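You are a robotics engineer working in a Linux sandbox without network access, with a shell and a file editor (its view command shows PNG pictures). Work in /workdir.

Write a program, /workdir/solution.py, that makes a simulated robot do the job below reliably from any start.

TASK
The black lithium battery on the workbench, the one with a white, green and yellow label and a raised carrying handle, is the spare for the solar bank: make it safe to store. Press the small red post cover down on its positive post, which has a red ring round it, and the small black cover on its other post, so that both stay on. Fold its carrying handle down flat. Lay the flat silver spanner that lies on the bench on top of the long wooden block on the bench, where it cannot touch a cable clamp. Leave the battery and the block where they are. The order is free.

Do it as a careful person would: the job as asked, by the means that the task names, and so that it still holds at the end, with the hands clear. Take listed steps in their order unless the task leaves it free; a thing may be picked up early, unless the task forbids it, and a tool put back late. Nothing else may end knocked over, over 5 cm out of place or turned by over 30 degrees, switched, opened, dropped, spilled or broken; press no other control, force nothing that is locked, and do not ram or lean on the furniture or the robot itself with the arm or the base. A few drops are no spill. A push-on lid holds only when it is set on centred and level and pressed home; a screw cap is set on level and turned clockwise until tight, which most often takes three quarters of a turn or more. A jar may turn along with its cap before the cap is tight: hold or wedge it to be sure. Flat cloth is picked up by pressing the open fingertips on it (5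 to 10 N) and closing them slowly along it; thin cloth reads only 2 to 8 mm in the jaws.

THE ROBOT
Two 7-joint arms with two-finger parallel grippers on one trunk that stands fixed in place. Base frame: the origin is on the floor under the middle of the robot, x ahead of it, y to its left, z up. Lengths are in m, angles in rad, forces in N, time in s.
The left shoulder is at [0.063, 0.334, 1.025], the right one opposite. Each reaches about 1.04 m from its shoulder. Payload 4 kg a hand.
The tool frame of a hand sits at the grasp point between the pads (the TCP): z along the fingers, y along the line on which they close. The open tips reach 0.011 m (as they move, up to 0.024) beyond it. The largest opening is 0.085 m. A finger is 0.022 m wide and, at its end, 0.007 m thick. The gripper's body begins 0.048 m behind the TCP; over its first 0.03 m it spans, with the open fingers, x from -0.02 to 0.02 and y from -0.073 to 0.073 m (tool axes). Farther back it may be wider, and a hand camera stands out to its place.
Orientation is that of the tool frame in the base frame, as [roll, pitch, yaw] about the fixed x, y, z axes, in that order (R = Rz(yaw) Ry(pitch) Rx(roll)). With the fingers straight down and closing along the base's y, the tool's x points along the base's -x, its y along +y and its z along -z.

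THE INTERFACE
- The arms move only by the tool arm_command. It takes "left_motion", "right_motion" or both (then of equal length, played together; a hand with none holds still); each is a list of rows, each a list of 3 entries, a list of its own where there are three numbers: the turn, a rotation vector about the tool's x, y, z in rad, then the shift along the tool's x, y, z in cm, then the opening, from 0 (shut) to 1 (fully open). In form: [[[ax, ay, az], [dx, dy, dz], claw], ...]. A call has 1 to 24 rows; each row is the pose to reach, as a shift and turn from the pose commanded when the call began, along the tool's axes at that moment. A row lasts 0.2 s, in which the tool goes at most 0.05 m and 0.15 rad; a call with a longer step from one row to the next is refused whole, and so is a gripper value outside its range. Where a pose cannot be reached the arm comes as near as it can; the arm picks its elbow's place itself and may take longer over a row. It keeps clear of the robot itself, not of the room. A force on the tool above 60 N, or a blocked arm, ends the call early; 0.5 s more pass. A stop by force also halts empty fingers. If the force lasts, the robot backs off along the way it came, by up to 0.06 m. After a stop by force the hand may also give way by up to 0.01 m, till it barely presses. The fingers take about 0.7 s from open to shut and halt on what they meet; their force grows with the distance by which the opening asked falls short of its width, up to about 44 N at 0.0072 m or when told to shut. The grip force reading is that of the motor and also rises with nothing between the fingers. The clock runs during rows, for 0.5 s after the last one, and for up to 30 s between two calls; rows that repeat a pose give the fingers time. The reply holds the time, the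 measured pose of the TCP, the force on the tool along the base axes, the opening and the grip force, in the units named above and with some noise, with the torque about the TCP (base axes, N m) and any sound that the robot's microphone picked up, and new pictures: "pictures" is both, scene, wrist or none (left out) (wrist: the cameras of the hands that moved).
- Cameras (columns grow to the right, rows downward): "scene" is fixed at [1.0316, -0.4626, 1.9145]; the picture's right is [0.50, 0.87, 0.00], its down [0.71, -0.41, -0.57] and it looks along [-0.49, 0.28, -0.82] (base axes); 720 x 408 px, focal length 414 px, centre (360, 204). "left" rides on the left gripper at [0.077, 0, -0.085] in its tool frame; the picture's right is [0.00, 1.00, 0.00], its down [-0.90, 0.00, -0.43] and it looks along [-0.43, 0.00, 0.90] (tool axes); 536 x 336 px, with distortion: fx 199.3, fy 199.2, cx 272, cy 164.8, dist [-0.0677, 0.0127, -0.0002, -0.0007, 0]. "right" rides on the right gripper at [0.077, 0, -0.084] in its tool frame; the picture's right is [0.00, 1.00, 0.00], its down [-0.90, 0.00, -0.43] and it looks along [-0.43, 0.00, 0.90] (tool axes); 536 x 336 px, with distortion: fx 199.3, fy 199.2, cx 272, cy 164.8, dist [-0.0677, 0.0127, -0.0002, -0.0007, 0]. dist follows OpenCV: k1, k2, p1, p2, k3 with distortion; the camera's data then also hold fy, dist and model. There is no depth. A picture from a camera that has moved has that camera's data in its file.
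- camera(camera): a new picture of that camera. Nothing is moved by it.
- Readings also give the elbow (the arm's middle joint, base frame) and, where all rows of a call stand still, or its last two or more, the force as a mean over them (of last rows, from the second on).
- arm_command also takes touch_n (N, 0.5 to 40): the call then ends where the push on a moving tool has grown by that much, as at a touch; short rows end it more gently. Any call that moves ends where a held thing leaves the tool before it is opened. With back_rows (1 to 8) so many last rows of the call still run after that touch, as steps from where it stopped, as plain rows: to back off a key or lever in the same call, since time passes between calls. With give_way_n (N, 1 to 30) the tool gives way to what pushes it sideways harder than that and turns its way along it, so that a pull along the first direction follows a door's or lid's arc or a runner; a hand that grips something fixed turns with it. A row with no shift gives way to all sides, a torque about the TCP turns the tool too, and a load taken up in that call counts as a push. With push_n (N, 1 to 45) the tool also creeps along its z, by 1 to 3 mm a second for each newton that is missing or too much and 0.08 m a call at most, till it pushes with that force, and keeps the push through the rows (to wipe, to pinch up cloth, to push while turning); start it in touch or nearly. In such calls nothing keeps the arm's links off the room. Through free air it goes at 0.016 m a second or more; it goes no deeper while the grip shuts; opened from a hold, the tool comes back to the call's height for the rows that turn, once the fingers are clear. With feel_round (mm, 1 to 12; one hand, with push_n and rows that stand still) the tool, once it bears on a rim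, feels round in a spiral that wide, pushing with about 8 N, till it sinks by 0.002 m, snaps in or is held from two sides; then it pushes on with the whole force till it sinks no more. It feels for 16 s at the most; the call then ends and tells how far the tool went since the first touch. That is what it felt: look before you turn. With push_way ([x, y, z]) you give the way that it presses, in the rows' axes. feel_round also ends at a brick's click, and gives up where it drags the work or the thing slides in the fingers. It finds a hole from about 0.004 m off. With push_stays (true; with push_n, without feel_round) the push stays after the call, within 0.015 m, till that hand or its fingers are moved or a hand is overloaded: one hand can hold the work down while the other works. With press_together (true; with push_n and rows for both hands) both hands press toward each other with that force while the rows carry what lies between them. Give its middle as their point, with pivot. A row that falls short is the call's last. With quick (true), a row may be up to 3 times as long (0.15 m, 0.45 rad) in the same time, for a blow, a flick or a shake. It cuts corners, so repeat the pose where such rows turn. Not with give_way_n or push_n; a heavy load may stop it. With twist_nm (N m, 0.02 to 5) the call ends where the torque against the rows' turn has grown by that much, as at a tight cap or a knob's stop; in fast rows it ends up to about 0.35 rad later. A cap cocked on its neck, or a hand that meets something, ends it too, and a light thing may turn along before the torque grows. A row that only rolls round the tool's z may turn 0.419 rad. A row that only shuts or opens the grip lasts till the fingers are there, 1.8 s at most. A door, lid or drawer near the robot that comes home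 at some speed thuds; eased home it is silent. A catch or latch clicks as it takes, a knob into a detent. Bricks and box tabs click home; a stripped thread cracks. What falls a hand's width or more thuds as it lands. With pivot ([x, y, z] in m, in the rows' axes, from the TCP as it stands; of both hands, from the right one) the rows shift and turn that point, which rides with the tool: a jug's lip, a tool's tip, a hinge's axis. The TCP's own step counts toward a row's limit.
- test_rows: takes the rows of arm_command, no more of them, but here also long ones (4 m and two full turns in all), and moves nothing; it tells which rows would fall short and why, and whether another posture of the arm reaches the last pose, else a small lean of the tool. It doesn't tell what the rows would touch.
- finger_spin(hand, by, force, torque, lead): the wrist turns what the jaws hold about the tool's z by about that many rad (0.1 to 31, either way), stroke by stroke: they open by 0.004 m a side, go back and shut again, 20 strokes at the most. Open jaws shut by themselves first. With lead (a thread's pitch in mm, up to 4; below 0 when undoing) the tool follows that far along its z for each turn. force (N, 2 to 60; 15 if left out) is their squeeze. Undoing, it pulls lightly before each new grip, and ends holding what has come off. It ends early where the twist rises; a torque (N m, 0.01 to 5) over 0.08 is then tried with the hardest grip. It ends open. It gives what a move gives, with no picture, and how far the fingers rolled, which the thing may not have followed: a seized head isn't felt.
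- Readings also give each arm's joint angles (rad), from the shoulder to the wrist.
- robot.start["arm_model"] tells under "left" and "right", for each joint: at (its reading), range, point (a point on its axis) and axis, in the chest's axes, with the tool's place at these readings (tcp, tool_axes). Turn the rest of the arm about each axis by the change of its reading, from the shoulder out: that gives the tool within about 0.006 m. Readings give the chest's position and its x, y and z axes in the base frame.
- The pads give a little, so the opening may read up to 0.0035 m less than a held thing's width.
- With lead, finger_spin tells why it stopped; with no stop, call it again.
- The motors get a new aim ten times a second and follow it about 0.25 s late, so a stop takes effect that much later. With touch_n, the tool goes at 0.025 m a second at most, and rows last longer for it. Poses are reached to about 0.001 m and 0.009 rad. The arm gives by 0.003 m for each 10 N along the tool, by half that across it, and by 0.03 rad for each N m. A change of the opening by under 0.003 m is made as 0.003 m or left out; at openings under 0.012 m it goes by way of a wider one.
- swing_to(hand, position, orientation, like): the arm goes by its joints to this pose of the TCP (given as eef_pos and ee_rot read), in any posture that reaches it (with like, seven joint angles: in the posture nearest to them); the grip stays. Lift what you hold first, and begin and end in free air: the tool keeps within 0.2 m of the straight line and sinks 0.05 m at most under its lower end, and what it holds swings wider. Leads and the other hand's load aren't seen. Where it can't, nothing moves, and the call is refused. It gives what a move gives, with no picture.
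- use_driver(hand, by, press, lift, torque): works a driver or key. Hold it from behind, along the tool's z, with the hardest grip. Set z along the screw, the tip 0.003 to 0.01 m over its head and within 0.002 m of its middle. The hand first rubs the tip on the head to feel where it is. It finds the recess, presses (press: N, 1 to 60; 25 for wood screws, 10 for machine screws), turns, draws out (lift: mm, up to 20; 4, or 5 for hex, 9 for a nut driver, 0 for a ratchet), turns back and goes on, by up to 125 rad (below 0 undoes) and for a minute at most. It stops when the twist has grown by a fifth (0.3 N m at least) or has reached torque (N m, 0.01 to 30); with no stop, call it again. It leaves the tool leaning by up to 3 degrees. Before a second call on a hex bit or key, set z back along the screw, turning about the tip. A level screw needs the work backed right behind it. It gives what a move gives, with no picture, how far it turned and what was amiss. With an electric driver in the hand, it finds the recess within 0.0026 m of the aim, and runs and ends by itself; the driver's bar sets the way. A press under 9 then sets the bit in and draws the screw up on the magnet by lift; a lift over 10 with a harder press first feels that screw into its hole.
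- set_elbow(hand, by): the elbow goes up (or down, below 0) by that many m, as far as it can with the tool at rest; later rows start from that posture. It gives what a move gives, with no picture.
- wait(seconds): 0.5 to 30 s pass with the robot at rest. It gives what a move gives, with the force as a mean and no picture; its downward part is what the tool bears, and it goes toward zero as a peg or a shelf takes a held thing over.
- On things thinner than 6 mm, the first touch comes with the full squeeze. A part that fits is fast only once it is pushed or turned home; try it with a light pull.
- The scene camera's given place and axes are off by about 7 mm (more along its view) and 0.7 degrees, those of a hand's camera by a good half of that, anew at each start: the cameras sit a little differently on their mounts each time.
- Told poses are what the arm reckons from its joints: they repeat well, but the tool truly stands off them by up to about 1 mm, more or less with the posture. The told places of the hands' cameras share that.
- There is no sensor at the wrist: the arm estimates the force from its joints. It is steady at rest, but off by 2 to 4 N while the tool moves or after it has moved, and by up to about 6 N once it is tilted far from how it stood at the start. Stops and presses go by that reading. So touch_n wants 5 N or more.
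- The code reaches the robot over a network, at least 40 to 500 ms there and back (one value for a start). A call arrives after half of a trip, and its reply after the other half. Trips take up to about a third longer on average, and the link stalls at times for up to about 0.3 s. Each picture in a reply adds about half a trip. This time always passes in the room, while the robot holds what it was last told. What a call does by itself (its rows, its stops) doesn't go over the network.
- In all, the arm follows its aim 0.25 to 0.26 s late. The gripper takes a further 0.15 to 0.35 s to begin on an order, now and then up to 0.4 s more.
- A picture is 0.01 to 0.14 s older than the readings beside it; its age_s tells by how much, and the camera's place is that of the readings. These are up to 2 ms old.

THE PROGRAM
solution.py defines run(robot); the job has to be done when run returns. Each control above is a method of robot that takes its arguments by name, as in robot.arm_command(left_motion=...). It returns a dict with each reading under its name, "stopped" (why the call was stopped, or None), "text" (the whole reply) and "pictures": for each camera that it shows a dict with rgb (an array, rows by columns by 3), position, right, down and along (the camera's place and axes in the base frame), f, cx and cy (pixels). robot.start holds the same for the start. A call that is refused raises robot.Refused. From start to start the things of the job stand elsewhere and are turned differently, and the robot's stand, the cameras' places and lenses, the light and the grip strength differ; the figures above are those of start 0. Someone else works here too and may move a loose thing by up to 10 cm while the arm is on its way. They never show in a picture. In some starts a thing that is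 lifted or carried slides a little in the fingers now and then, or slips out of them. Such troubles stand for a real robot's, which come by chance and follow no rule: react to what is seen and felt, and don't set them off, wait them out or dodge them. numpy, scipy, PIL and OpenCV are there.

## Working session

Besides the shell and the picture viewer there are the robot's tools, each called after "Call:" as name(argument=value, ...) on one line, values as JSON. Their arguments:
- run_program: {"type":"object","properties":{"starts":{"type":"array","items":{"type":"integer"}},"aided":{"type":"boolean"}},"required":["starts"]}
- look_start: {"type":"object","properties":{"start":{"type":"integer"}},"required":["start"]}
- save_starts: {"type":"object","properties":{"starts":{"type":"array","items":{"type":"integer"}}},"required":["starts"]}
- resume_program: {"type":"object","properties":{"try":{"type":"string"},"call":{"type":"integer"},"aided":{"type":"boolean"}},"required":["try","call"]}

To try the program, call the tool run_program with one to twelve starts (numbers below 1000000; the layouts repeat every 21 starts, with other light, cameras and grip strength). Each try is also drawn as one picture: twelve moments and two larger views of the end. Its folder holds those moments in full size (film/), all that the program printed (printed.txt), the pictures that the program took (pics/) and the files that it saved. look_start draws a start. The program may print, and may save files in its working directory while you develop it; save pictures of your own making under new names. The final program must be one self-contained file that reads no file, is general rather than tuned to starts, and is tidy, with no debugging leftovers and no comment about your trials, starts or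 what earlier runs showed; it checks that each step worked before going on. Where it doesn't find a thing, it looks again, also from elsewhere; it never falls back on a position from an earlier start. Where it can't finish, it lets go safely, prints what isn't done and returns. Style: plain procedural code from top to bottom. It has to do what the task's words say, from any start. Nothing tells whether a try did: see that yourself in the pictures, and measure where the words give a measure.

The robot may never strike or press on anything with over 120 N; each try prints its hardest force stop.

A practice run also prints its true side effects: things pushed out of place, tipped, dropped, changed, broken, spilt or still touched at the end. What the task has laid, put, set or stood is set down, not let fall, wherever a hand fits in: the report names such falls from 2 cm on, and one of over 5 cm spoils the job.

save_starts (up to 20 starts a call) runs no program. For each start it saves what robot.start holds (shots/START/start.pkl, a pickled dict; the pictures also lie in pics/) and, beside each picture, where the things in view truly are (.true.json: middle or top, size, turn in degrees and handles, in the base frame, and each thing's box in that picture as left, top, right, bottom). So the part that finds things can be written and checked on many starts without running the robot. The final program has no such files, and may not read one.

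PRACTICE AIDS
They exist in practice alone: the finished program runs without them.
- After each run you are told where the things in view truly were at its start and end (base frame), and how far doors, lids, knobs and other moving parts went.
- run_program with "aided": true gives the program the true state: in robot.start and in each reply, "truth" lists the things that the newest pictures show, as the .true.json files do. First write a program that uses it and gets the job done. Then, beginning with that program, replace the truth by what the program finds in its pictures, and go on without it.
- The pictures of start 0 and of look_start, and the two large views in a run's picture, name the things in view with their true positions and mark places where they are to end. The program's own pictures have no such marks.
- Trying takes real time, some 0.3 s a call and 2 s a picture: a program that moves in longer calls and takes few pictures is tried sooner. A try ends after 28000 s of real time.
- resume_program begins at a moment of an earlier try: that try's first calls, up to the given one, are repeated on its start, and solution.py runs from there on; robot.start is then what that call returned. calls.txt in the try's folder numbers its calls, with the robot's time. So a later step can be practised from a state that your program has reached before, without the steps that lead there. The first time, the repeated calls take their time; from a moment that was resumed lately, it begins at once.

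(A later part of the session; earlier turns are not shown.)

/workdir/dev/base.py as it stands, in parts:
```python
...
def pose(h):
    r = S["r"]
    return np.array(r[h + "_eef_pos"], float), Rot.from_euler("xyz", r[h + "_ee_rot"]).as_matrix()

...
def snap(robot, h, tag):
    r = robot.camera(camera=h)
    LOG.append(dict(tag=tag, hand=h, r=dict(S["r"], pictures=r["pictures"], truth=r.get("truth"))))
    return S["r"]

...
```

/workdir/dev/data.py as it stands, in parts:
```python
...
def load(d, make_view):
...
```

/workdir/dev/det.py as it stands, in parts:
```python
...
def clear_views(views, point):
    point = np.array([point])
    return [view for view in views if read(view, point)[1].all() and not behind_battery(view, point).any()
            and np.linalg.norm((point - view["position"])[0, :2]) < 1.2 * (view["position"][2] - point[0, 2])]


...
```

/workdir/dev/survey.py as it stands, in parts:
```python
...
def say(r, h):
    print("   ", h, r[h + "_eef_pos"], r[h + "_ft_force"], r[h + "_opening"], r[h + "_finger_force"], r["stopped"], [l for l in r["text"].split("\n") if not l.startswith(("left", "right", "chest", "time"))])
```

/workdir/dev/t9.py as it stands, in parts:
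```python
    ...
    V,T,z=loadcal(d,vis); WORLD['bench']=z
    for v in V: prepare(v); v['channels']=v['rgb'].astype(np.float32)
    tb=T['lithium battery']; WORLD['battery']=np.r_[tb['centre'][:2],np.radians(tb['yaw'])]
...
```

View /tmp/m.png

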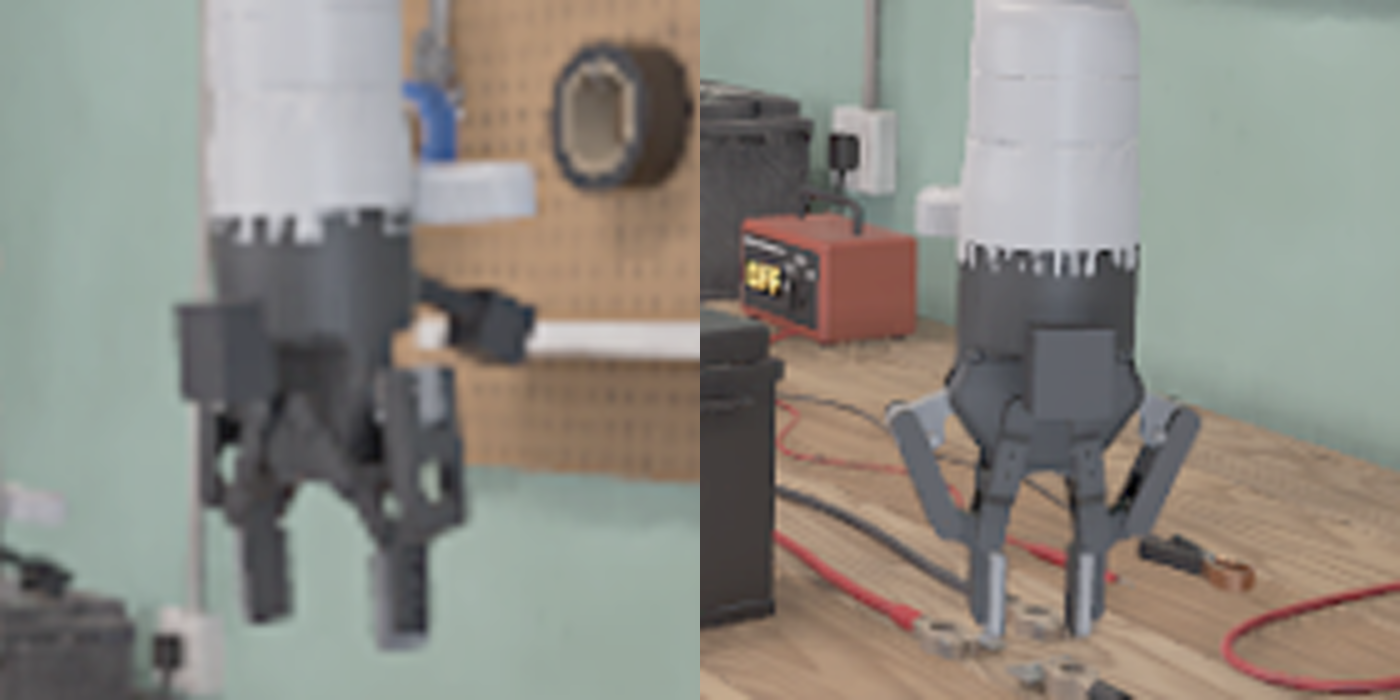

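```bash
mkdir -p /workdir/dev/parts && cd /workdir/dev/parts && cat > 1_head.py <<'EOF'
"""Makes the spare battery safe to store: handle flat, spanner on the block, both post covers on.

A place is (x, y, yaw) on the bench, and heights count from the bench top.
A pose of a hand is (x, y, z, yaw, lean): at yaw 0 its camera is on the far side,
and a positive lean points the fingers toward the camera's side.
"""
import cv2
import numpy as np
from scipy.optimize import minimize
from scipy.spatial.transform import Rotation

# The things, each in its own frame.
BATTERY_SIZE = np.array([0.174, 0.342, 0.190])
POST_TOPS = {"red": np.array([0.056, 0.129, 0.193]), "black": np.array([0.056, -0.129, 0.193])}
DISPLAY_MIDDLE, DISPLAY_SIZE = np.array([0.049, -0.012, 0.190]), (0.019, 0.048)
HANDLE_PIVOT, HANDLE_LENGTH, HANDLE_SPAN, HANDLE_RADIUS = np.array([-0.012, 0, 0.196]), 0.052, 0.15, 0.006
COVER_RADIUS, COVER_HEIGHT, COVER_SEAT = 0.013, 0.024, 0.176
SPANNER_LENGTH, SPANNER_WIDTH, SPANNER_HEIGHT = 0.173, 0.013, 0.006
BLOCK_SIZE = np.array([0.200, 0.089, 0.038])
WORK_MIDDLE, WORK_SIZE = (0.55, 0.0), (0.7, 1.8)

# The robot. Its hand is modelled by balls (x, y, z, radius) in the tool frame.
SIDES = {"left": 1, "right": -1}
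SHOULDERS = {hand: np.array([0.063, side * 0.334, 1.025]) for hand, side in SIDES.items()}
ARM_SPAN, WRIST_TO_TCP, WRIST_TURN = 0.715, 0.31, 2.4
FINGER_BALLS = np.array([[0, side * y, z, r] for side in (-1, 1) for y, z, r in ((0.026, 0.012, 0.013), (0.034, -0.02, 0.016))])
BODY_BALLS = np.array([[0, -0.052, -0.06, 0.02], [0, 0.052, -0.06, 0.02], [0, 0, -0.09, 0.04], [-0.03, 0, -0.085, 0.027],
                       [0, 0, -0.13, 0.042], [0, 0, -0.18, 0.043], [0, 0, -0.23, 0.046], [0.072, 0, -0.095, 0.026],
                       [0.055, -0.03, -0.15, 0.022], [0.055, 0.03, -0.15, 0.022]])
SPANNER_BALLS = np.array([[x, 0, 0.02, 0.015] for x in (-0.075, -0.04, 0.04, 0.075)])
UP = np.array([0, 0, 1.0, 0, 0])

# What is known so far: places of things, errors of the camera mounts, and what each hand was last told and felt.
WORLD, MOUNTS, AIMS, CLAWS, READINGS = {}, {}, {}, {}, {}


# ---------------------------------------------------------------- geometry

def turn_z(angle):
    c, s = np.cos(angle), np.sin(angle)
    return np.array([[c, -s, 0], [s, c, 0], [0, 0, 1.0]])


def wrapped(angle, period=2 * np.pi):
    return (angle + period / 2) % period - period / 2


def placed(place, points):
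    """Points of a thing's own frame, in the base frame."""
    return np.asarray(points) @ turn_z(place[2]).T + [place[0], place[1], WORLD["bench"]]


def local(place, points):
    """Points of the base frame, in a thing's own frame."""
    return (np.asarray(points) - [place[0], place[1], WORLD["bench"]]) @ turn_z(place[2])


def grid(middle, size, step, z):
    x, y = (middle[k] - size[k] / 2 + step * np.arange(round(size[k] / step) + 1) for k in (0, 1))
    return np.stack(np.broadcast_arrays(x[:, None], y[None, :], z), -1)


def circle(middle, radius, count):
    """Points on a level circle and the outward direction at each."""
    angles = np.arange(count) * 2 * np.pi / count
    outward = np.column_stack([np.cos(angles), np.sin(angles), np.zeros(count)])
    return middle + radius * outward, outward


def rectangle(middle, size, spacing):
    """Points on a level rectangle and the outward direction at each."""
    points, outward = [], []
    for axis, other in ((0, 1), (1, 0)):
        for way in (np.eye(3)[axis], -np.eye(3)[axis]):
            for share in np.linspace(-0.42, 0.42, max(3, int(size[other] / spacing))):
                points.append(middle + way * size[axis] / 2 + share * size[other] * np.eye(3)[other])
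                outward.append(way)
    return np.array(points), np.array(outward)


def climb(score, guess, steps):
    """The best values near a guess, and their score."""
    guess, steps = np.array(guess, float), np.array(steps, float)
    simplex = np.vstack([np.zeros(len(guess)), np.eye(len(guess))])
    best = minimize(lambda x: -score(guess + x * steps), simplex[0], method="Nelder-Mead",
                    options={"initial_simplex": simplex, "xatol": 0.02, "fatol": 1e-4, "maxfev": 250})
    return guess + best.x * steps, -best.fun


EOF
cat > 2_cam.py <<'EOF'
# ---------------------------------------------------------------- the hand cameras

def blur(image, sigma):
    return cv2.GaussianBlur(image, (0, 0), sigma)


def tip_reach(opening):
    """How far the fingertips stand beyond the TCP."""
    return 0.0243 - 2.45 * (opening - 0.012) ** 2


def make_view(hand, reply):
    """A hand's picture with its camera's data. Its channels are log brightness, warmth (R/B) and redness (RB/GG)."""
    view = dict(reply["pictures"][hand], hand=hand, slack=np.zeros(6), tcp=np.array(reply[hand + "_eef_pos"], float),
                tool=Rotation.from_euler("xyz", reply[hand + "_ee_rot"]).as_matrix())
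    view["told"] = Rotation.from_matrix(np.column_stack([view[key] for key in ("right", "down", "along")])).as_matrix()
    view["K"] = np.array([[view["f"], 0, view["cx"]], [0, view.get("fy", view["f"]), view["cy"]], [0, 0, 1.0]])
    view["dist"] = np.array(view.get("dist", np.zeros(5)), float)
    log = np.log(blur(view["rgb"].astype(np.float32), 0.6) + 10)
    view["channels"] = np.dstack([log.mean(2), log[..., 0] - log[..., 2], log[..., 0] + log[..., 2] - 2 * log[..., 1]])
    view["free"] = free_pixels(view, reply[hand + "_opening"])
    return view


def camera_pose(view):
    error = MOUNTS[view["hand"]] + view["slack"]
    return view["position"] + view["told"] @ error[:3], view["told"] @ cv2.Rodrigues(error[3:])[0]


def project(view, points):
    origin, axes = camera_pose(view)
    seen = (np.asarray(points, float) - origin) @ axes
    depth = np.maximum(seen[..., 2], 1e-3)
    x, y = np.clip(seen[..., 0] / depth, -3, 3), np.clip(seen[..., 1] / depth, -3, 3)
    k1, k2, p1, p2, k3 = view["dist"]
    r2 = x * x + y * y
    gain = 1 + r2 * (k1 + r2 * (k2 + r2 * k3))
    u = x * gain + 2 * p1 * x * y + p2 * (r2 + 2 * x * x)
    v = y * gain + p1 * (r2 + 2 * y * y) + 2 * p2 * x * y
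    return np.stack([u, v], -1) * np.diag(view["K"])[:2] + view["K"][:2, 2] - 0.5


def lens_rays(view, pixels):
    flat = cv2.undistortPointsIter(pixels.reshape(-1, 1, 2) + 0.5, view["K"], view["dist"], None, None,
                                   (cv2.TERM_CRITERIA_COUNT, 20, 0))[:, 0]
    return np.column_stack([flat, np.ones(len(flat))])


def free_pixels(view, opening):
    """The part of the picture that the hand's own fingers leave free."""
    half, tip = opening / 2, tip_reach(opening) + 0.002
    mask = np.full(view["rgb"].shape[:2], 255, np.uint8)
    for side in (-1, 1):
        finger = [(x, side * y, z) for x in (-0.013, 0.013) for y in (half - 0.002, half + 0.016) for z in (tip, tip - 0.05)]
        links = [(x, side * y, z) for x in (-0.021, 0.021)
                 for y, z in ((half - 0.002, tip - 0.04), (half + 0.034, tip - 0.035), (0.078, -0.075), (0, -0.075))]
        for part in (finger, links):
            hide(view, mask, part)
    mask[int(project(view, view["tcp"] + view["tool"] @ [0, 0, -0.045])[1]):] = 0
    return mask


def hide(view, mask, corners):
    outline = project(view, view["tcp"] + np.array(corners) @ view["tool"].T)
    cv2.fillConvexPoly(mask, cv2.convexHull(np.round(outline).astype(np.int32)), 0)


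def read(view, points):
    """The channels at points in the room, and whether each point is in the free part of the picture."""
    pixels = project(view, points).astype(np.float32)
    sheet = pixels if pixels.ndim == 3 else pixels.reshape(1, -1, 2)
    values = cv2.remap(view["channels"], sheet, None, cv2.INTER_LINEAR, borderMode=cv2.BORDER_REPLICATE)
    seen = cv2.remap(view["free"], sheet, None, cv2.INTER_LINEAR) == 255
    return values.reshape(pixels.shape[:-1] + (3,)), seen.reshape(pixels.shape[:-1])


def slant(view, points):
    sight = points - camera_pose(view)[0]
    return np.linalg.norm(sight[..., :2], axis=-1) / np.maximum(-sight[..., 2], 1e-3)


# ---------------------------------------------------------------- the bench's height and the cameras' mounts, from the wood's grain

def grain(values, coarse):
    detail = blur(values[..., 0], 0.7) - blur(values[..., 0], coarse)
    return detail / (np.sqrt(blur(detail * detail, coarse)) + 0.015)


def find_bench_height(views):
    """The height at which the pictures agree best."""
    heights, agreement = np.arange(0.65, 0.95, 0.01), []
    for z in heights:
        maps = [read(view, grid((0.65, 0), (0.7, 1.6), 0.008, z)) for view in views]
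        maps = np.array([grain(values, 3) * seen for values, seen in maps])
        agreement.append((maps.sum(0) ** 2 - (maps ** 2).sum(0)).sum())
    return heights[np.argmax(agreement)]


def bare_wood(values, seen):
    warm = seen & (values[..., 1] > 0.3)
    if warm.sum() < 50:
        return warm
    return seen & (abs(values - np.median(values[warm], 0)) < [0.6, 0.28, 0.25]).all(2)


def bench_matches(views):
    """For each pair of pictures: the rays to patches of grain that both show, and how well each patch fixes each direction."""
    step, size = 0.002, (17, 17)
    points = grid((0.65, 0), (0.7, 1.7), step, WORLD["bench"])
    maps, matches = [], []
    for view in views:
        values, seen = read(view, points)
        wood = bare_wood(values, seen & (slant(view, points) < 1.1))
        maps.append((np.clip(128 + 50 * grain(values, 5) * seen, 0, 255).astype(np.uint8),
                     cv2.blur(wood.astype(np.float32), (23, 23)) > 0.96))
    for pair in zip(*np.triu_indices(len(views), 1)):
        (first, first_wood), (second, second_wood) = maps[pair[0]], maps[pair[1]]
        corners = cv2.goodFeaturesToTrack(first, 200, 0.05, 8, mask=(first_wood & second_wood).astype(np.uint8), blockSize=11)
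        if corners is None:
            continue
        tracked = cv2.calcOpticalFlowPyrLK(first, second, corners, None, winSize=size, maxLevel=2)[0]
        spots, weights = [], []
        for p, q in zip(corners[:, 0], tracked[:, 0]):
            if np.linalg.norm(p - q) < 12:
                patch, other = cv2.getRectSubPix(first, size, p), cv2.getRectSubPix(second, size, q)
                if cv2.matchTemplate(patch, other, cv2.TM_CCOEFF_NORMED)[0, 0] > 0.75:
                    slopes = np.array(np.gradient((patch.astype(float) + other) / 2)).reshape(2, -1)
                    shape = slopes @ slopes.T
                    weights.append(np.linalg.cholesky(shape / (np.trace(shape) + 1e-6) + 1e-6 * np.eye(2)).T)
                    spots.append([points[0, 0] + [step * end[1], step * end[0], 0] for end in (p, q)])
        if len(spots) >= 5:
            rays = [lens_rays(views[k], project(views[k], ends)) for k, ends in zip(pair, np.swapaxes(spots, 0, 1))]
            matches.append((pair, rays, np.array(weights)))
    return matches


def bench_points(view, rays):
    """Where rays meet the bench, and how that changes with the camera's pose and with the bench's height."""
    origin, axes = camera_pose(view)
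    sights = rays @ axes.T
    sights *= (WORLD["bench"] - origin[2]) / sights[:, 2:]
    slopes = sights[:, :2] / sights[:, 2:]
    flatten = np.concatenate([np.tile(np.eye(2), (len(rays), 1, 1)), -slopes[..., None]], 2)
    turned = np.stack([np.cross(axis, sights) for axis in axes.T], 2)
    return (origin + sights)[:, :2], np.concatenate([flatten @ axes, flatten @ turned], 2), slopes


def calibrate(views):
    """Adjusts both mounts, the bench's height and, a little, each picture's own pose till the pictures agree on the grain."""
    WORLD["bench"] = find_bench_height(views)
    spread = np.r_[np.tile([0.003] * 3 + [0.006] * 3, 2), 1.0, np.tile([0.0005] * 3 + [0.0015] * 3, len(views))]
    for tolerance in (0.002, 0.0008, 0.0004):
        matches = bench_matches(views)
        for _ in range(5):
            state = np.r_[MOUNTS["left"], MOUNTS["right"], 0, np.concatenate([view["slack"] for view in views])]
            normal, pull = np.diag(spread ** -2.0), -state / spread ** 2
            for pair, rays, weights in matches:
                miss, rates = 0, np.zeros((len(weights), 2, len(state)))
                for sign, k, own_rays in zip((1, -1), pair, rays):
                    spots, by_pose, by_height = bench_points(views[k], own_rays)
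                    for first in (0 if views[k]["hand"] == "left" else 6, 13 + 6 * k):
                        rates[..., first:first + 6] += sign * by_pose
                    rates[..., 12] += sign * by_height
                    miss = miss + sign * spots
                miss, rates = weights @ miss[..., None], weights @ rates
                weighted = (0.3 * rates / (tolerance ** 2 + (miss ** 2).sum(1, keepdims=True))).reshape(-1, len(state))
                normal += weighted.T @ rates.reshape(-1, len(state))
                pull -= weighted.T @ miss.ravel()
            state += np.linalg.solve(normal, pull)
            MOUNTS.update(left=state[:6], right=state[6:12])
            WORLD["bench"] += state[12]
            for view, slack in zip(views, state[13:].reshape(-1, 6)):
                view["slack"] = slack


EOF
cat > 3_find.py <<'EOF'
# ---------------------------------------------------------------- maps from above

def behind_battery(view, points):
    origin, points = local(WORLD["battery"], camera_pose(view)[0]), local(WORLD["battery"], points)
    below = BATTERY_SIZE[2] - points[..., 2:]
    hidden = np.zeros(points.shape[:-1], bool)
    for share in np.linspace(0, 1, 8):
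        passed = points + np.clip(share * below / (origin[2] - points[..., 2:]), 0, 1) * (origin - points)
        hidden |= (abs(passed[..., :2]) < BATTERY_SIZE[:2] / 2 + 0.003).all(-1)
    return hidden & (below[..., 0] > 0)


def level_maps(views, height, step, middle, size):
    """Each picture laid out on a level plane, with a weight for how well it shows each point."""
    points = grid(middle, size, step, WORLD["bench"] + height)
    maps = []
    for view in views:
        values, seen = read(view, points)
        slants = slant(view, points)
        seen &= slants < 1.3
        if height < BATTERY_SIZE[2]:
            seen[seen] = ~behind_battery(view, points[seen])
        maps.append((values, seen / (1 + 2 * slants ** 2)))
    return points, maps


def fused(maps, measure):
    return (sum(weight.T * measure(values).T for values, weight in maps) / (sum(weight.T for _, weight in maps) + 0.05)).T


def clear_views(views, point):
    point = np.array([point])
    return [view for view in views if read(view, point)[1][0] and not behind_battery(view, point)[0]
            and slant(view, point)[0] < 1.3]


def kernel_axes(reach, step, yaw):
    ticks = np.arange(-int(reach / step) - 1, int(reach / step) + 2) * step
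    x, y = np.meshgrid(ticks, ticks, indexing="ij")
    return x * np.cos(yaw) + y * np.sin(yaw), y * np.cos(yaw) - x * np.sin(yaw)


def soft(depth, step):
    return np.clip(depth / step + 0.5, 0, 1)


def soft_box(a, b, length, width, step):
    return soft(length / 2 - abs(a), step) * soft(width / 2 - abs(b), step)


def mean_under(image, kernel):
    return cv2.filter2D(image.astype(np.float32), -1, (kernel / kernel.sum()).astype(np.float32), borderType=cv2.BORDER_CONSTANT)


def likeness(image, shape, support, floor):
    """The correlation of each neighbourhood with a shape; contrast below the floor counts for little."""
    share, mean = shape[support > 0].mean(), mean_under(image, support)
    spread = np.sqrt(np.maximum(mean_under(image * image, support) - mean * mean, 0) + floor ** 2)
    return (mean_under(image, shape) - mean) * np.sqrt(share / (1 - share)) / spread


def standing_out(values, size):
    """The channels less their median over a neighbourhood."""
    raised = values - np.array([2.3, -1.5, -1.5])
    return raised - cv2.medianBlur(np.clip(raised * 72, 0, 255).round().astype(np.uint8), size) / 72


def peaks(scores, points, yaws, count, apart):
    """The best few (score, place) in maps of scores, one map for each yaw."""
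    scores = np.array(scores)
    best, found = scores.max(0), []
    for _ in range(count):
        i, j = np.unravel_index(best.argmax(), best.shape)
        found.append((float(best[i, j]), np.r_[points[i, j, :2], yaws[scores[:, i, j].argmax()]]))
        best[np.linalg.norm(points - points[i, j], axis=-1) < apart] = -9
    return found


def edge_score(views, points, outward, reach, contrast, least):
    """The mean contrast across an outline; fewer points in view than the least lower it."""
    total, count = 0.0, 0
    for view in views:
        values, seen = read(view, np.array([points - reach * outward, points + reach * outward]))
        total += np.tanh(contrast(values[0] - values[1]))[seen.all(0)].sum()
        count += seen.all(0).sum()
    return total / max(count, least)


# ---------------------------------------------------------------- finding the things

def post_outline(colour):
    """The edges of a post's top, collar and ring, and the mix of channels that each stands out in."""
    top = POST_TOPS[colour]
    parts = [(*circle(top, 0.008, 12), (1, 0, 0)), (*circle(top - [0, 0, 0.019], 0.0165, 24), (1.5, 0, 0))]
    if colour == "red":
        parts.append((*circle(top - [0, 0, 0.023], 0.021, 32), (0, 1, 1)))
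    return parts


def marks_score(views, place, parts, reach):
    points, outward = (np.concatenate([part[k] for part in parts]) for k in (0, 1))
    mix = np.concatenate([np.tile(part[2], (len(part[0]), 1)) for part in parts])
    return edge_score(views, placed(place, points), outward @ turn_z(place[2]).T, reach,
                      lambda change: (change * mix).sum(1), 0.4 * len(points))


def fit_battery(views, place):
    parts = [(*rectangle(DISPLAY_MIDDLE, DISPLAY_SIZE, 0.003), (1.5, 0, 0))] + post_outline("red") + post_outline("black")
    for reach in (0.004, 0.0015):
        place, quality = climb(lambda guess: marks_score(views, guess, parts, reach), place, [reach, reach, 8 * reach])
    return place, quality


def find_battery(views, middle, size):
    """A grey top with a bright display between two posts, one of them ringed with red."""
    step = 0.005
    points, maps = level_maps(views, BATTERY_SIZE[2], step, middle, size)
    grey = fused(maps, lambda values: np.clip((0.5 - values[..., 1]) / 0.25, 0, 1))
    spots = fused(maps, lambda values: np.clip(blur(values[..., 0], 0.7) - blur(values[..., 0], 5), -0.1, 0.7))
    red = fused(maps, lambda values: np.clip(values[..., 2] - 0.1, 0, 0.4))
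    yaws, scores = np.radians(np.arange(0, 360, 5)), []
    for yaw in yaws:
        a, b = kernel_axes(0.19, step, yaw)
        display = soft_box(a - DISPLAY_MIDDLE[0], b - DISPLAY_MIDDLE[1], *DISPLAY_SIZE, step)
        plus, minus = (np.hypot(a - POST_TOPS[colour][0], b - POST_TOPS[colour][1]) for colour in ("red", "black"))
        marks = (mean_under(spots * grey, display) + mean_under(spots, np.minimum(plus, minus) < 0.014)
                 + mean_under(red, plus < 0.025) - mean_under(red, minus < 0.025))
        scores.append(marks * mean_under(grey, soft_box(a, b, 0.15, 0.30, step)))
    match, place = peaks(scores, points, yaws, 1, 0.1)[0]
    place, quality = fit_battery(views, place)
    print("  battery", place.round(4), "%.2f %.2f" % (match, quality))  # DEV
    return place if match > 0.45 and quality > 0.25 else None


def handle_angle(views):
    """The handle's angle from flat: where the outline of its bar and legs shows best."""
    angles, scores = np.radians(np.arange(0, 96, 4)), []
    for angle in angles:
        leg = HANDLE_LENGTH * np.array([-np.cos(angle), 0, np.sin(angle)])
        half = np.array([0, HANDLE_SPAN / 2, 0])
        rods = [(leg - 0.8 * half, leg + 0.8 * half, 24), (0.3 * leg + half, 0.8 * leg + half, 6), (0.3 * leg - half, 0.8 * leg - half, 6)]
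        core = placed(WORLD["battery"], HANDLE_PIVOT + np.concatenate([np.linspace(*rod) for rod in rods]))
        along = np.concatenate([np.tile(end - start, (count, 1)) for start, end, count in rods]) @ turn_z(WORLD["battery"][2]).T
        score = 0
        for view in views:
            across = np.cross(along, core - camera_pose(view)[0])
            across /= np.linalg.norm(across, axis=1, keepdims=True)
            sides = [edge_score([view], core + HANDLE_RADIUS * way, way, 0.0015, lambda change: -4 * change[:, 0], len(core))
                     for way in (across, -across)]
            score += sum(sides) + min(sides)
        scores.append(score / len(views))
    print("  handle", np.round(scores, 2))  # DEV
    return angles[np.argmax(scores)]


def cover_contrast(view, colour, middle, axis, reach):
    """How a cover's colour stands out at points round its outline, and which of them are in view."""
    sight = middle - camera_pose(view)[0]
    reach = max(reach, 1.5 * np.linalg.norm(sight) / view["f"])
    sight /= np.linalg.norm(sight)
    axis = axis * np.sign(sight @ axis + 1e-9)
    across = np.cross(sight, axis + [1e-4, 2e-4, 0])
    across /= np.linalg.norm(across)
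    along = np.cross(across, sight)
    angles = (np.arange(32)[:, None] + 0.5) * np.pi / 16
    c, s = np.cos(angles), np.sin(angles)
    rim = middle + COVER_RADIUS * (c * across + s * np.cross(across, axis)) + np.sign(s) * axis * COVER_HEIGHT / 2
    outward = c * across * max(sight @ axis, 0.05) + s * along
    outward /= np.linalg.norm(outward, axis=1, keepdims=True)
    values, seen = read(view, np.array([rim - reach * outward, rim + reach * outward]))
    mix = (0, 0, 2.5) if colour == "red" else (-2, -1.5, 0)
    return np.tanh((values[0] - values[1]) @ mix), seen.all(0)


def fit_cover(views, colour, place, base=0.0):
    def score(spot, reach):
        middle = np.r_[spot, WORLD["bench"] + base + COVER_HEIGHT / 2]
        parts = [cover_contrast(view, colour, middle, UP[:3], reach) for view in views]
        return sum(contrast[seen].sum() for contrast, seen in parts) / max(sum(seen.sum() for _, seen in parts), 24)

    spot = place[:2]
    for reach in (0.004, 0.0012):
        spot, quality = climb(lambda guess: score(guess, reach), spot, [reach, reach])
    return np.r_[spot, 0], quality


def find_cover(views, colour, middle, size, base=0.0):
    """A small round spot of the cover's colour, all by itself."""
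    def coloured(values):
        change = standing_out(values, 25)
        if colour == "red":
            return np.clip((change[..., 2] - 0.1) / 0.4, 0, 1)
        return np.clip(-(change[..., 0] + change[..., 1] / 2) / 0.5, 0, 1) * np.clip(-change[..., 1] / 0.25, 0, 1)

    step = 0.003
    points, maps = level_maps(views, base + COVER_HEIGHT / 2, step, middle, size)
    radius = np.hypot(*kernel_axes(0.04, step, 0))
    scores = likeness(fused(maps, coloured), soft(0.014 - radius, step), radius < 0.04, 0.1)
    found = []
    for match, place in peaks([scores], points, [0], 3, 0.04):
        place, quality = fit_cover(clear_views(views, np.r_[place[:2], points[0, 0, 2]]), colour, place, base)
        remoteness = max(np.linalg.norm(place[:2] - WORLD["battery"][:2]) - 0.55, 0)
        found.append((match * quality - remoteness, place))
    score, place = max(found, key=lambda entry: entry[0])
    print("  cover", colour, place.round(4), np.round([f[0] for f in found], 2))  # DEV
    return place if score > 0.55 else None


def spanner_shape(a, b, step):
    ring = soft(0.0025 - abs(np.hypot(a + 0.075, b) - 0.009), step)
    fork = soft(0.0145 - np.hypot(a - 0.071, b), step) * (1 - soft_box(a - 0.083, b, 0.03, 0.013, step))
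    return np.max([soft_box(a + 0.003, b, 0.128, SPANNER_WIDTH, step), ring, fork], 0)


def find_spanner(views, middle, size, base=0.0):
    """The spanner's shape in something colourless that is not much darker than the wood."""
    def steel(values):
        change = standing_out(values, 17)
        return np.clip(-change[..., 1], -0.05, 0.45) * np.clip((change[..., 0] + 0.7) / 0.4, 0, 1)

    step = 0.003
    points, maps = level_maps(views, base + SPANNER_HEIGHT / 2, step, middle, size)
    image = fused(maps, steel).astype(np.float32)
    yaws, scores = np.radians(np.arange(0, 180, 4)), []
    for yaw in yaws:
        a, b = kernel_axes(0.115, step, yaw)
        either_way = (spanner_shape(a, b, step) + spanner_shape(-a, b, step)) / 2
        scores.append(likeness(image, either_way, soft_box(a, b, 0.21, 0.045, step), 0.04))
    around = grid((0, 0), (0.2, 0.04), 0.002, 0)
    shape = spanner_shape(around[..., 0], around[..., 1], step)
    shape = (shape - shape.mean()) / shape.std()

    def score(place):
        cells = (placed(place, around) - points[0, 0])[..., 1::-1] / step
        patch = cv2.remap(image, cells.astype(np.float32), None, cv2.INTER_LINEAR)
        return (patch * shape).mean() / np.hypot(patch.std(), 0.04)

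    fits = [climb(score, place + [0, 0, turn], [0.004, 0.004, 0.03])
            for _, place in peaks(scores, points, yaws, 3, 0.06) for turn in (0, np.pi)]
    place, quality = max(fits, key=lambda fit: fit[1])
    print("  spanner", place.round(4), np.round([f[1] for f in fits], 2))  # DEV
    return place if quality > 0.7 else None


def agreement(maps):
    """How well the fine detail of the pictures agrees: high where the surface lies in the maps' plane."""
    details = np.array([(weight > 0) * grain(values, 3) for values, weight in maps])
    count = sum(weight > 0 for _, weight in maps)
    return (details.sum(0) ** 2 - (details ** 2).sum(0)) / (count * (count - 1) + 0.5)


def edge_tensor(values):
    slopes = np.gradient(values * [1, 1.5, 1.5], axis=(0, 1))
    tensor = np.dstack([(slopes[i] * slopes[j]).sum(2) for i, j in ((0, 0), (0, 1), (1, 1))])
    return tensor / (tensor[..., :1] + tensor[..., 2:] + 0.08 ** 2)


def fit_block(views, place):
    points, outward = rectangle(np.array([0, 0, BLOCK_SIZE[2]]), BLOCK_SIZE, 0.005)

    def score(guess):
        return edge_score(views, placed(guess, points), outward @ turn_z(guess[2]).T, 0.0025,
                          lambda change: 4 * np.linalg.norm(change, axis=1), 0.5 * len(points))

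    return climb(score, place, [0.0025, 0.0025, 0.025])


def find_block(views, middle, size):
    """A wooden rectangle on which the pictures agree at the block's height rather than at the bench's."""
    step = 0.004
    points, maps = level_maps(views, BLOCK_SIZE[2], step, middle, size)
    wooden = fused(maps, lambda values: np.clip(values[..., 1] / 0.3, 0, 1) * np.clip((0.6 - values[..., 2]) / 0.2, 0, 1))
    raised = wooden * (agreement(maps) - 0.5 * agreement(level_maps(views, 0, step, middle, size)[1]) + 0.3)
    edges = fused(maps, edge_tensor)
    yaws, scores = np.radians(np.arange(0, 180, 3)), []
    for yaw in yaws:
        a, b = kernel_axes(0.135, step, yaw)
        c, s = np.cos(yaw), np.sin(yaw)
        top, inner, outer = (soft_box(a, b, *(BLOCK_SIZE[:2] + extra), step) for extra in (0, -0.02, 0.04))
        ends = mean_under(edges @ [c * c, 2 * c * s, s * s], soft_box(abs(a) - BLOCK_SIZE[0] / 2, b, step, 0.08, step))
        sides = mean_under(edges @ [s * s, -2 * c * s, c * c], soft_box(a, abs(b) - BLOCK_SIZE[1] / 2, 0.19, step, step))
        scores.append(np.sqrt(np.maximum(ends * sides, 0)) - 0.5 * mean_under(edges @ [1, 0, 1] + 1 - wooden, inner)
                      + 0.7 * (mean_under(raised, top) - mean_under(raised, outer - top)))
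    (match, place), second = peaks(scores, points, yaws, 2, 0.12)
    place, quality = fit_block(views, place)
    print("  block", place.round(4), "%.2f %.2f / %.2f" % (match, quality, second[0]))  # DEV
    return place if match > 0.42 else None


def find(name, views, middle=WORK_MIDDLE, size=WORK_SIZE):
    """Looks for a thing in part of the pictures and notes its place; tells whether it was there."""
    if name in POST_TOPS:
        place = find_cover(views, name, middle, size)
    else:
        place = {"battery": find_battery, "block": find_block, "spanner": find_spanner}[name](views, middle, size)
    if place is not None:
        WORLD[name] = place
    return place is not None


EOF
cat > ../t10.py <<'EOF'
import sys,glob,pickle,time,numpy as np
src=''.join(open('/workdir/dev/parts/'+f).read() for f in ('1_head.py','2_cam.py','3_find.py'))
exec(src)
SURV=sorted(glob.glob('/workdir/runs/006_*')+glob.glob('/workdir/runs/007_*'))
np.set_printoptions(precision=3,suppress=True,linewidth=200)
P=print
buf=[]
def print(*a): buf.append(' '.join(map(str,a)))
for d in SURV[int(sys.argv[1])::2]:
    WORLD.clear(); MOUNTS.update(left=np.zeros(6),right=np.zeros(6))
    V=[];T={}
    for e in pickle.load(open(d+'/log.pkl','rb')):
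        r=e['r']
        for t in r.get('truth') or []: T.setdefault(t['name'],t)
        for h in (('left','right') if e['tag']=='start' else (e['hand'],)):
            if h in ('left','right') and 'pictures' in r: V.append(make_view(h,r))
    t=time.time(); calibrate(V); s='%s z %.4f'%(d[-2:],WORLD['bench'])
    for n,tn in (('battery','lithium battery'),('block','long wood block'),('spanner','spanner'),('red','red post cover'),('black','black post cover')):
        ok=find(n,V)
        s+=' | %s %s %s'%(n[:3],np.round((WORLD[n][:2]-T[tn]['centre'][:2])*1000) if ok else None, buf[-1].split(']',1)[1][:32])
    s+=' h %.0f '%np.degrees(handle_angle(V))+str(T['handle of battery zero four two one']['now'])
    P(s,'%.0fs'%(time.time()-t))
EOF
cd .. && (OMP_NUM_THREADS=1 python3 t10.py 0 > /tmp/a.txt & OMP_NUM_THREADS=1 python3 t10.py 1 > /tmp/b.txt; wait); sort /tmp/a.txt /tmp/b.txt
```

```text
21 z 0.8226 | bat [1. 1.]  0.75 0.47 | blo [-1.  2.]  0.60 0.79 / 0.37 | spa [1. 0.]  [0.9  0.85 0.7  0.71 0.66 0.66] | red [-1.  0.]  [0.81 0.3  0.28] | bla [-1.  1.]  [0.76 0.11 0.35] h 88 90.0 8s
22 z 0.8185 | bat [-1.  0.]  0.86 0.50 | blo [-1.  1.]  0.73 0.78 / 0.36 | spa [1. 0.]  [0.89 0.82 0.68 0.72 0.67 0.67] | red [-1. -0.]  [0.8 0.3 0.3] | bla [-1.  0.]  [ 0.77  0.36 -0.37] h 80 90.0 8s
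23 z 0.8219 | bat [-0.  0.]  0.80 0.42 | blo [-1.  1.]  0.66 0.76 / 0.32 | spa [0. 0.]  [0.81 0.87 0.67 0.66 0.61 0.63] | red [0. 0.]  [0.8  0.29 0.3 ] | bla [0. 0.]  [0.7  0.35 0.41] h 80 90.0 9s
24 z 0.8240 | bat [-2.  1.]  0.86 0.45 | blo [-2.  1.]  0.53 0.77 / 0.34 | spa [-2.  1.]  [0.88 0.82 0.68 0.68 0.66 0.66] | red [-1. -0.]  [0.79 0.31 0.29] | bla [-0.  2.]  [0.71 0.32 0.35] h 80 90.0 9s
25 z 0.8214 | bat [-1. -1.]  0.75 0.50 | blo [-2.  0.]  0.67 0.84 / 0.30 | spa [-1. -1.]  [0.81 0.88 0.67 0.72 0.66 0.65] | red [-1. -1.]  [0.8  0.31 0.29] | bla [ 0. -2.]  [0.76 0.33 0.39] h 84 90.0 9s
26 z 0.8202 | bat [-1.  1.]  0.83 0.48 | blo [-0.  2.]  0.76 0.81 / 0.31 | spa [2. 1.]  [0.85 0.84 0.68 0.73 0.69 0.68] | red [-1.  1.]  [0.8  0.28 0.28] | bla [-1.  1.]  [0.77 0.36 0.24] h 80 90.0 8s
27 z 0.8224 | bat [-1. -0.]  0.65 0.43 | blo [-0.  0.]  0.64 0.69 / 0.40 | spa [ 2. -1.]  [0.82 0.89 0.66 0.62 0.66 0.66] | red [-0. -1.]  [0.79 0.3  0.29] | bla [0. 0.]  [ 0.73  0.35 -0.1 ] h 84 90.0 8s
28 z 0.8207 | bat [-1. -0.]  0.91 0.49 | blo [-2.  1.]  0.70 0.74 / 0.37 | spa [-1.  0.]  [0.9  0.83 0.69 0.66 0.66 0.63] | red [-1. -1.]  [0.8  0.34 0.31] | bla [ 0. -0.]  [0.65 0.37 0.31] h 80 90.0 9s
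29 z 0.8214 | bat [-2. -0.]  0.82 0.40 | blo [-2.  1.]  0.71 0.75 / 0.32 | spa [-2.  0.]  [0.88 0.82 0.63 0.59 0.64 0.63] | red [-1. -0.]  [0.79 0.32 0.32] | bla [-1. -0.]  [0.68 0.31 0.35] h 88 90.0 8s
30 z 0.8213 | bat [ 0. -1.]  0.77 0.47 | blo [-1.  0.]  0.66 0.78 / 0.40 | spa [ 1. -1.]  [0.8  0.79 0.66 0.69 0.63 0.63] | red [ 0. -1.]  [0.77 0.34 0.31] | bla [ 2. -2.]  [0.69 0.37 0.41] h 80 90.0 8s
31 z 0.8230 | bat [-2.  1.]  0.83 0.45 | blo [-2.  1.]  0.59 0.69 / 0.33 | spa [-1. -1.]  [0.82 0.89 0.64 0.6  0.6  0.61] | red [-1. -0.]  [0.79 0.31 0.31] | bla [-1.  1.]  [0.65 0.31 0.36] h 88 90.0 8s
32 z 0.8197 | bat [-1.  0.]  0.80 0.43 | blo [-1.  1.]  0.63 0.68 / 0.31 | spa [-0.  0.]  [0.83 0.89 0.67 0.67 0.65 0.65] | red [-0. -0.]  [0.8  0.27 0.28] | bla [-0.  0.]  [0.77 0.36 0.15] h 80 90.0 8s
33 z 0.8213 | bat [-2. -0.]  0.77 0.49 | blo [12.  9.]  0.60 0.51 / 0.45 | spa [-2. -1.]  [0.82 0.89 0.66 0.63 0.58 0.58] | red [-1. -0.]  [0.75 0.23 0.36] | bla [1. 1.]  [0.65 0.32 0.34] h 80 90.0 9s
34 z 0.8216 | bat [-1. -2.]  0.84 0.46 | blo [10. -1.]  0.65 0.51 / 0.36 | spa [-1. -0.]  [0.82 0.89 0.7  0.68 0.62 0.62] | red [-1. -1.]  [0.81 0.32 0.29] | bla [-0. -2.]  [0.73 0.18 0.37] h 80 90.0 9s
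35 z 0.8210 | bat [-0.  1.]  0.91 0.43 | blo [0. 3.]  0.65 0.78 / 0.33 | spa [1. 1.]  [0.88 0.81 0.64 0.61 0.62 0.63] | red [1. 1.]  [0.78 0.33 0.3 ] | bla [1. 1.]  [0.74 0.36 0.26] h 80 90.0 10s
36 z 0.8235 | bat [-1. -1.]  0.79 0.48 | blo [-1.  2.]  0.65 0.67 / 0.36 | spa [-0. -0.]  [0.82 0.89 0.67 0.69 0.67 0.63] | red [-0. -0.]  [0.8  0.3  0.29] | bla [ 1. -1.]  [0.75 0.11 0.35] h 84 90.0 9s
37 z 0.8210 | bat [-0.  0.]  0.81 0.47 | blo [-2.  2.]  0.66 0.80 / 0.33 | spa [-0.  1.]  [0.82 0.87 0.7  0.69 0.66 0.66] | red [-0.  0.]  [0.81 0.29 0.3 ] | bla [1. 0.]  [0.7  0.34 0.36] h 80 90.0 10s
38 z 0.8241 | bat [-0. -1.]  0.82 0.48 | blo [-3.  1.]  0.61 0.74 / 0.39 | spa [-2. -0.]  [0.79 0.86 0.69 0.67 0.62 0.6 ] | red [-1. -0.]  [0.77 0.33 0.36] | bla [ 0. -3.]  [0.71 0.41 0.45] h 92 90.0 9s
39 z 0.8204 | bat [-0. -0.]  0.77 0.50 | blo [-1. -1.]  0.66 0.74 / 0.32 | spa [ 0. -1.]  [0.81 0.88 0.7  0.74 0.64 0.63] | red [-0. -1.]  [0.8  0.27 0.29] | bla [ 0. -0.]  [0.76 0.34 0.21] h 80 90.0 9s
40 z 0.8186 | bat [ 0. -0.]  0.87 0.50 | blo [1. 0.]  0.72 0.75 / 0.32 | spa [ 1. -0.]  [0.9  0.84 0.66 0.63 0.63 0.66] | red [ 1. -0.]  [0.79 0.34 0.31] | bla [ 1. -1.]  [0.66 0.38 0.34] h 84 90.0 9s
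41 z 0.8240 | bat [-1. -1.]  0.81 0.46 | blo [-1. -1.]  0.76 0.75 / 0.33 | spa [ 1. -1.]  [0.88 0.82 0.66 0.66 0.62 0.62] | red [-0. -1.]  [0.8  0.29 0.28] | bla [-0. -1.]  [0.73 0.37 0.36] h 80 90.0 9s
```

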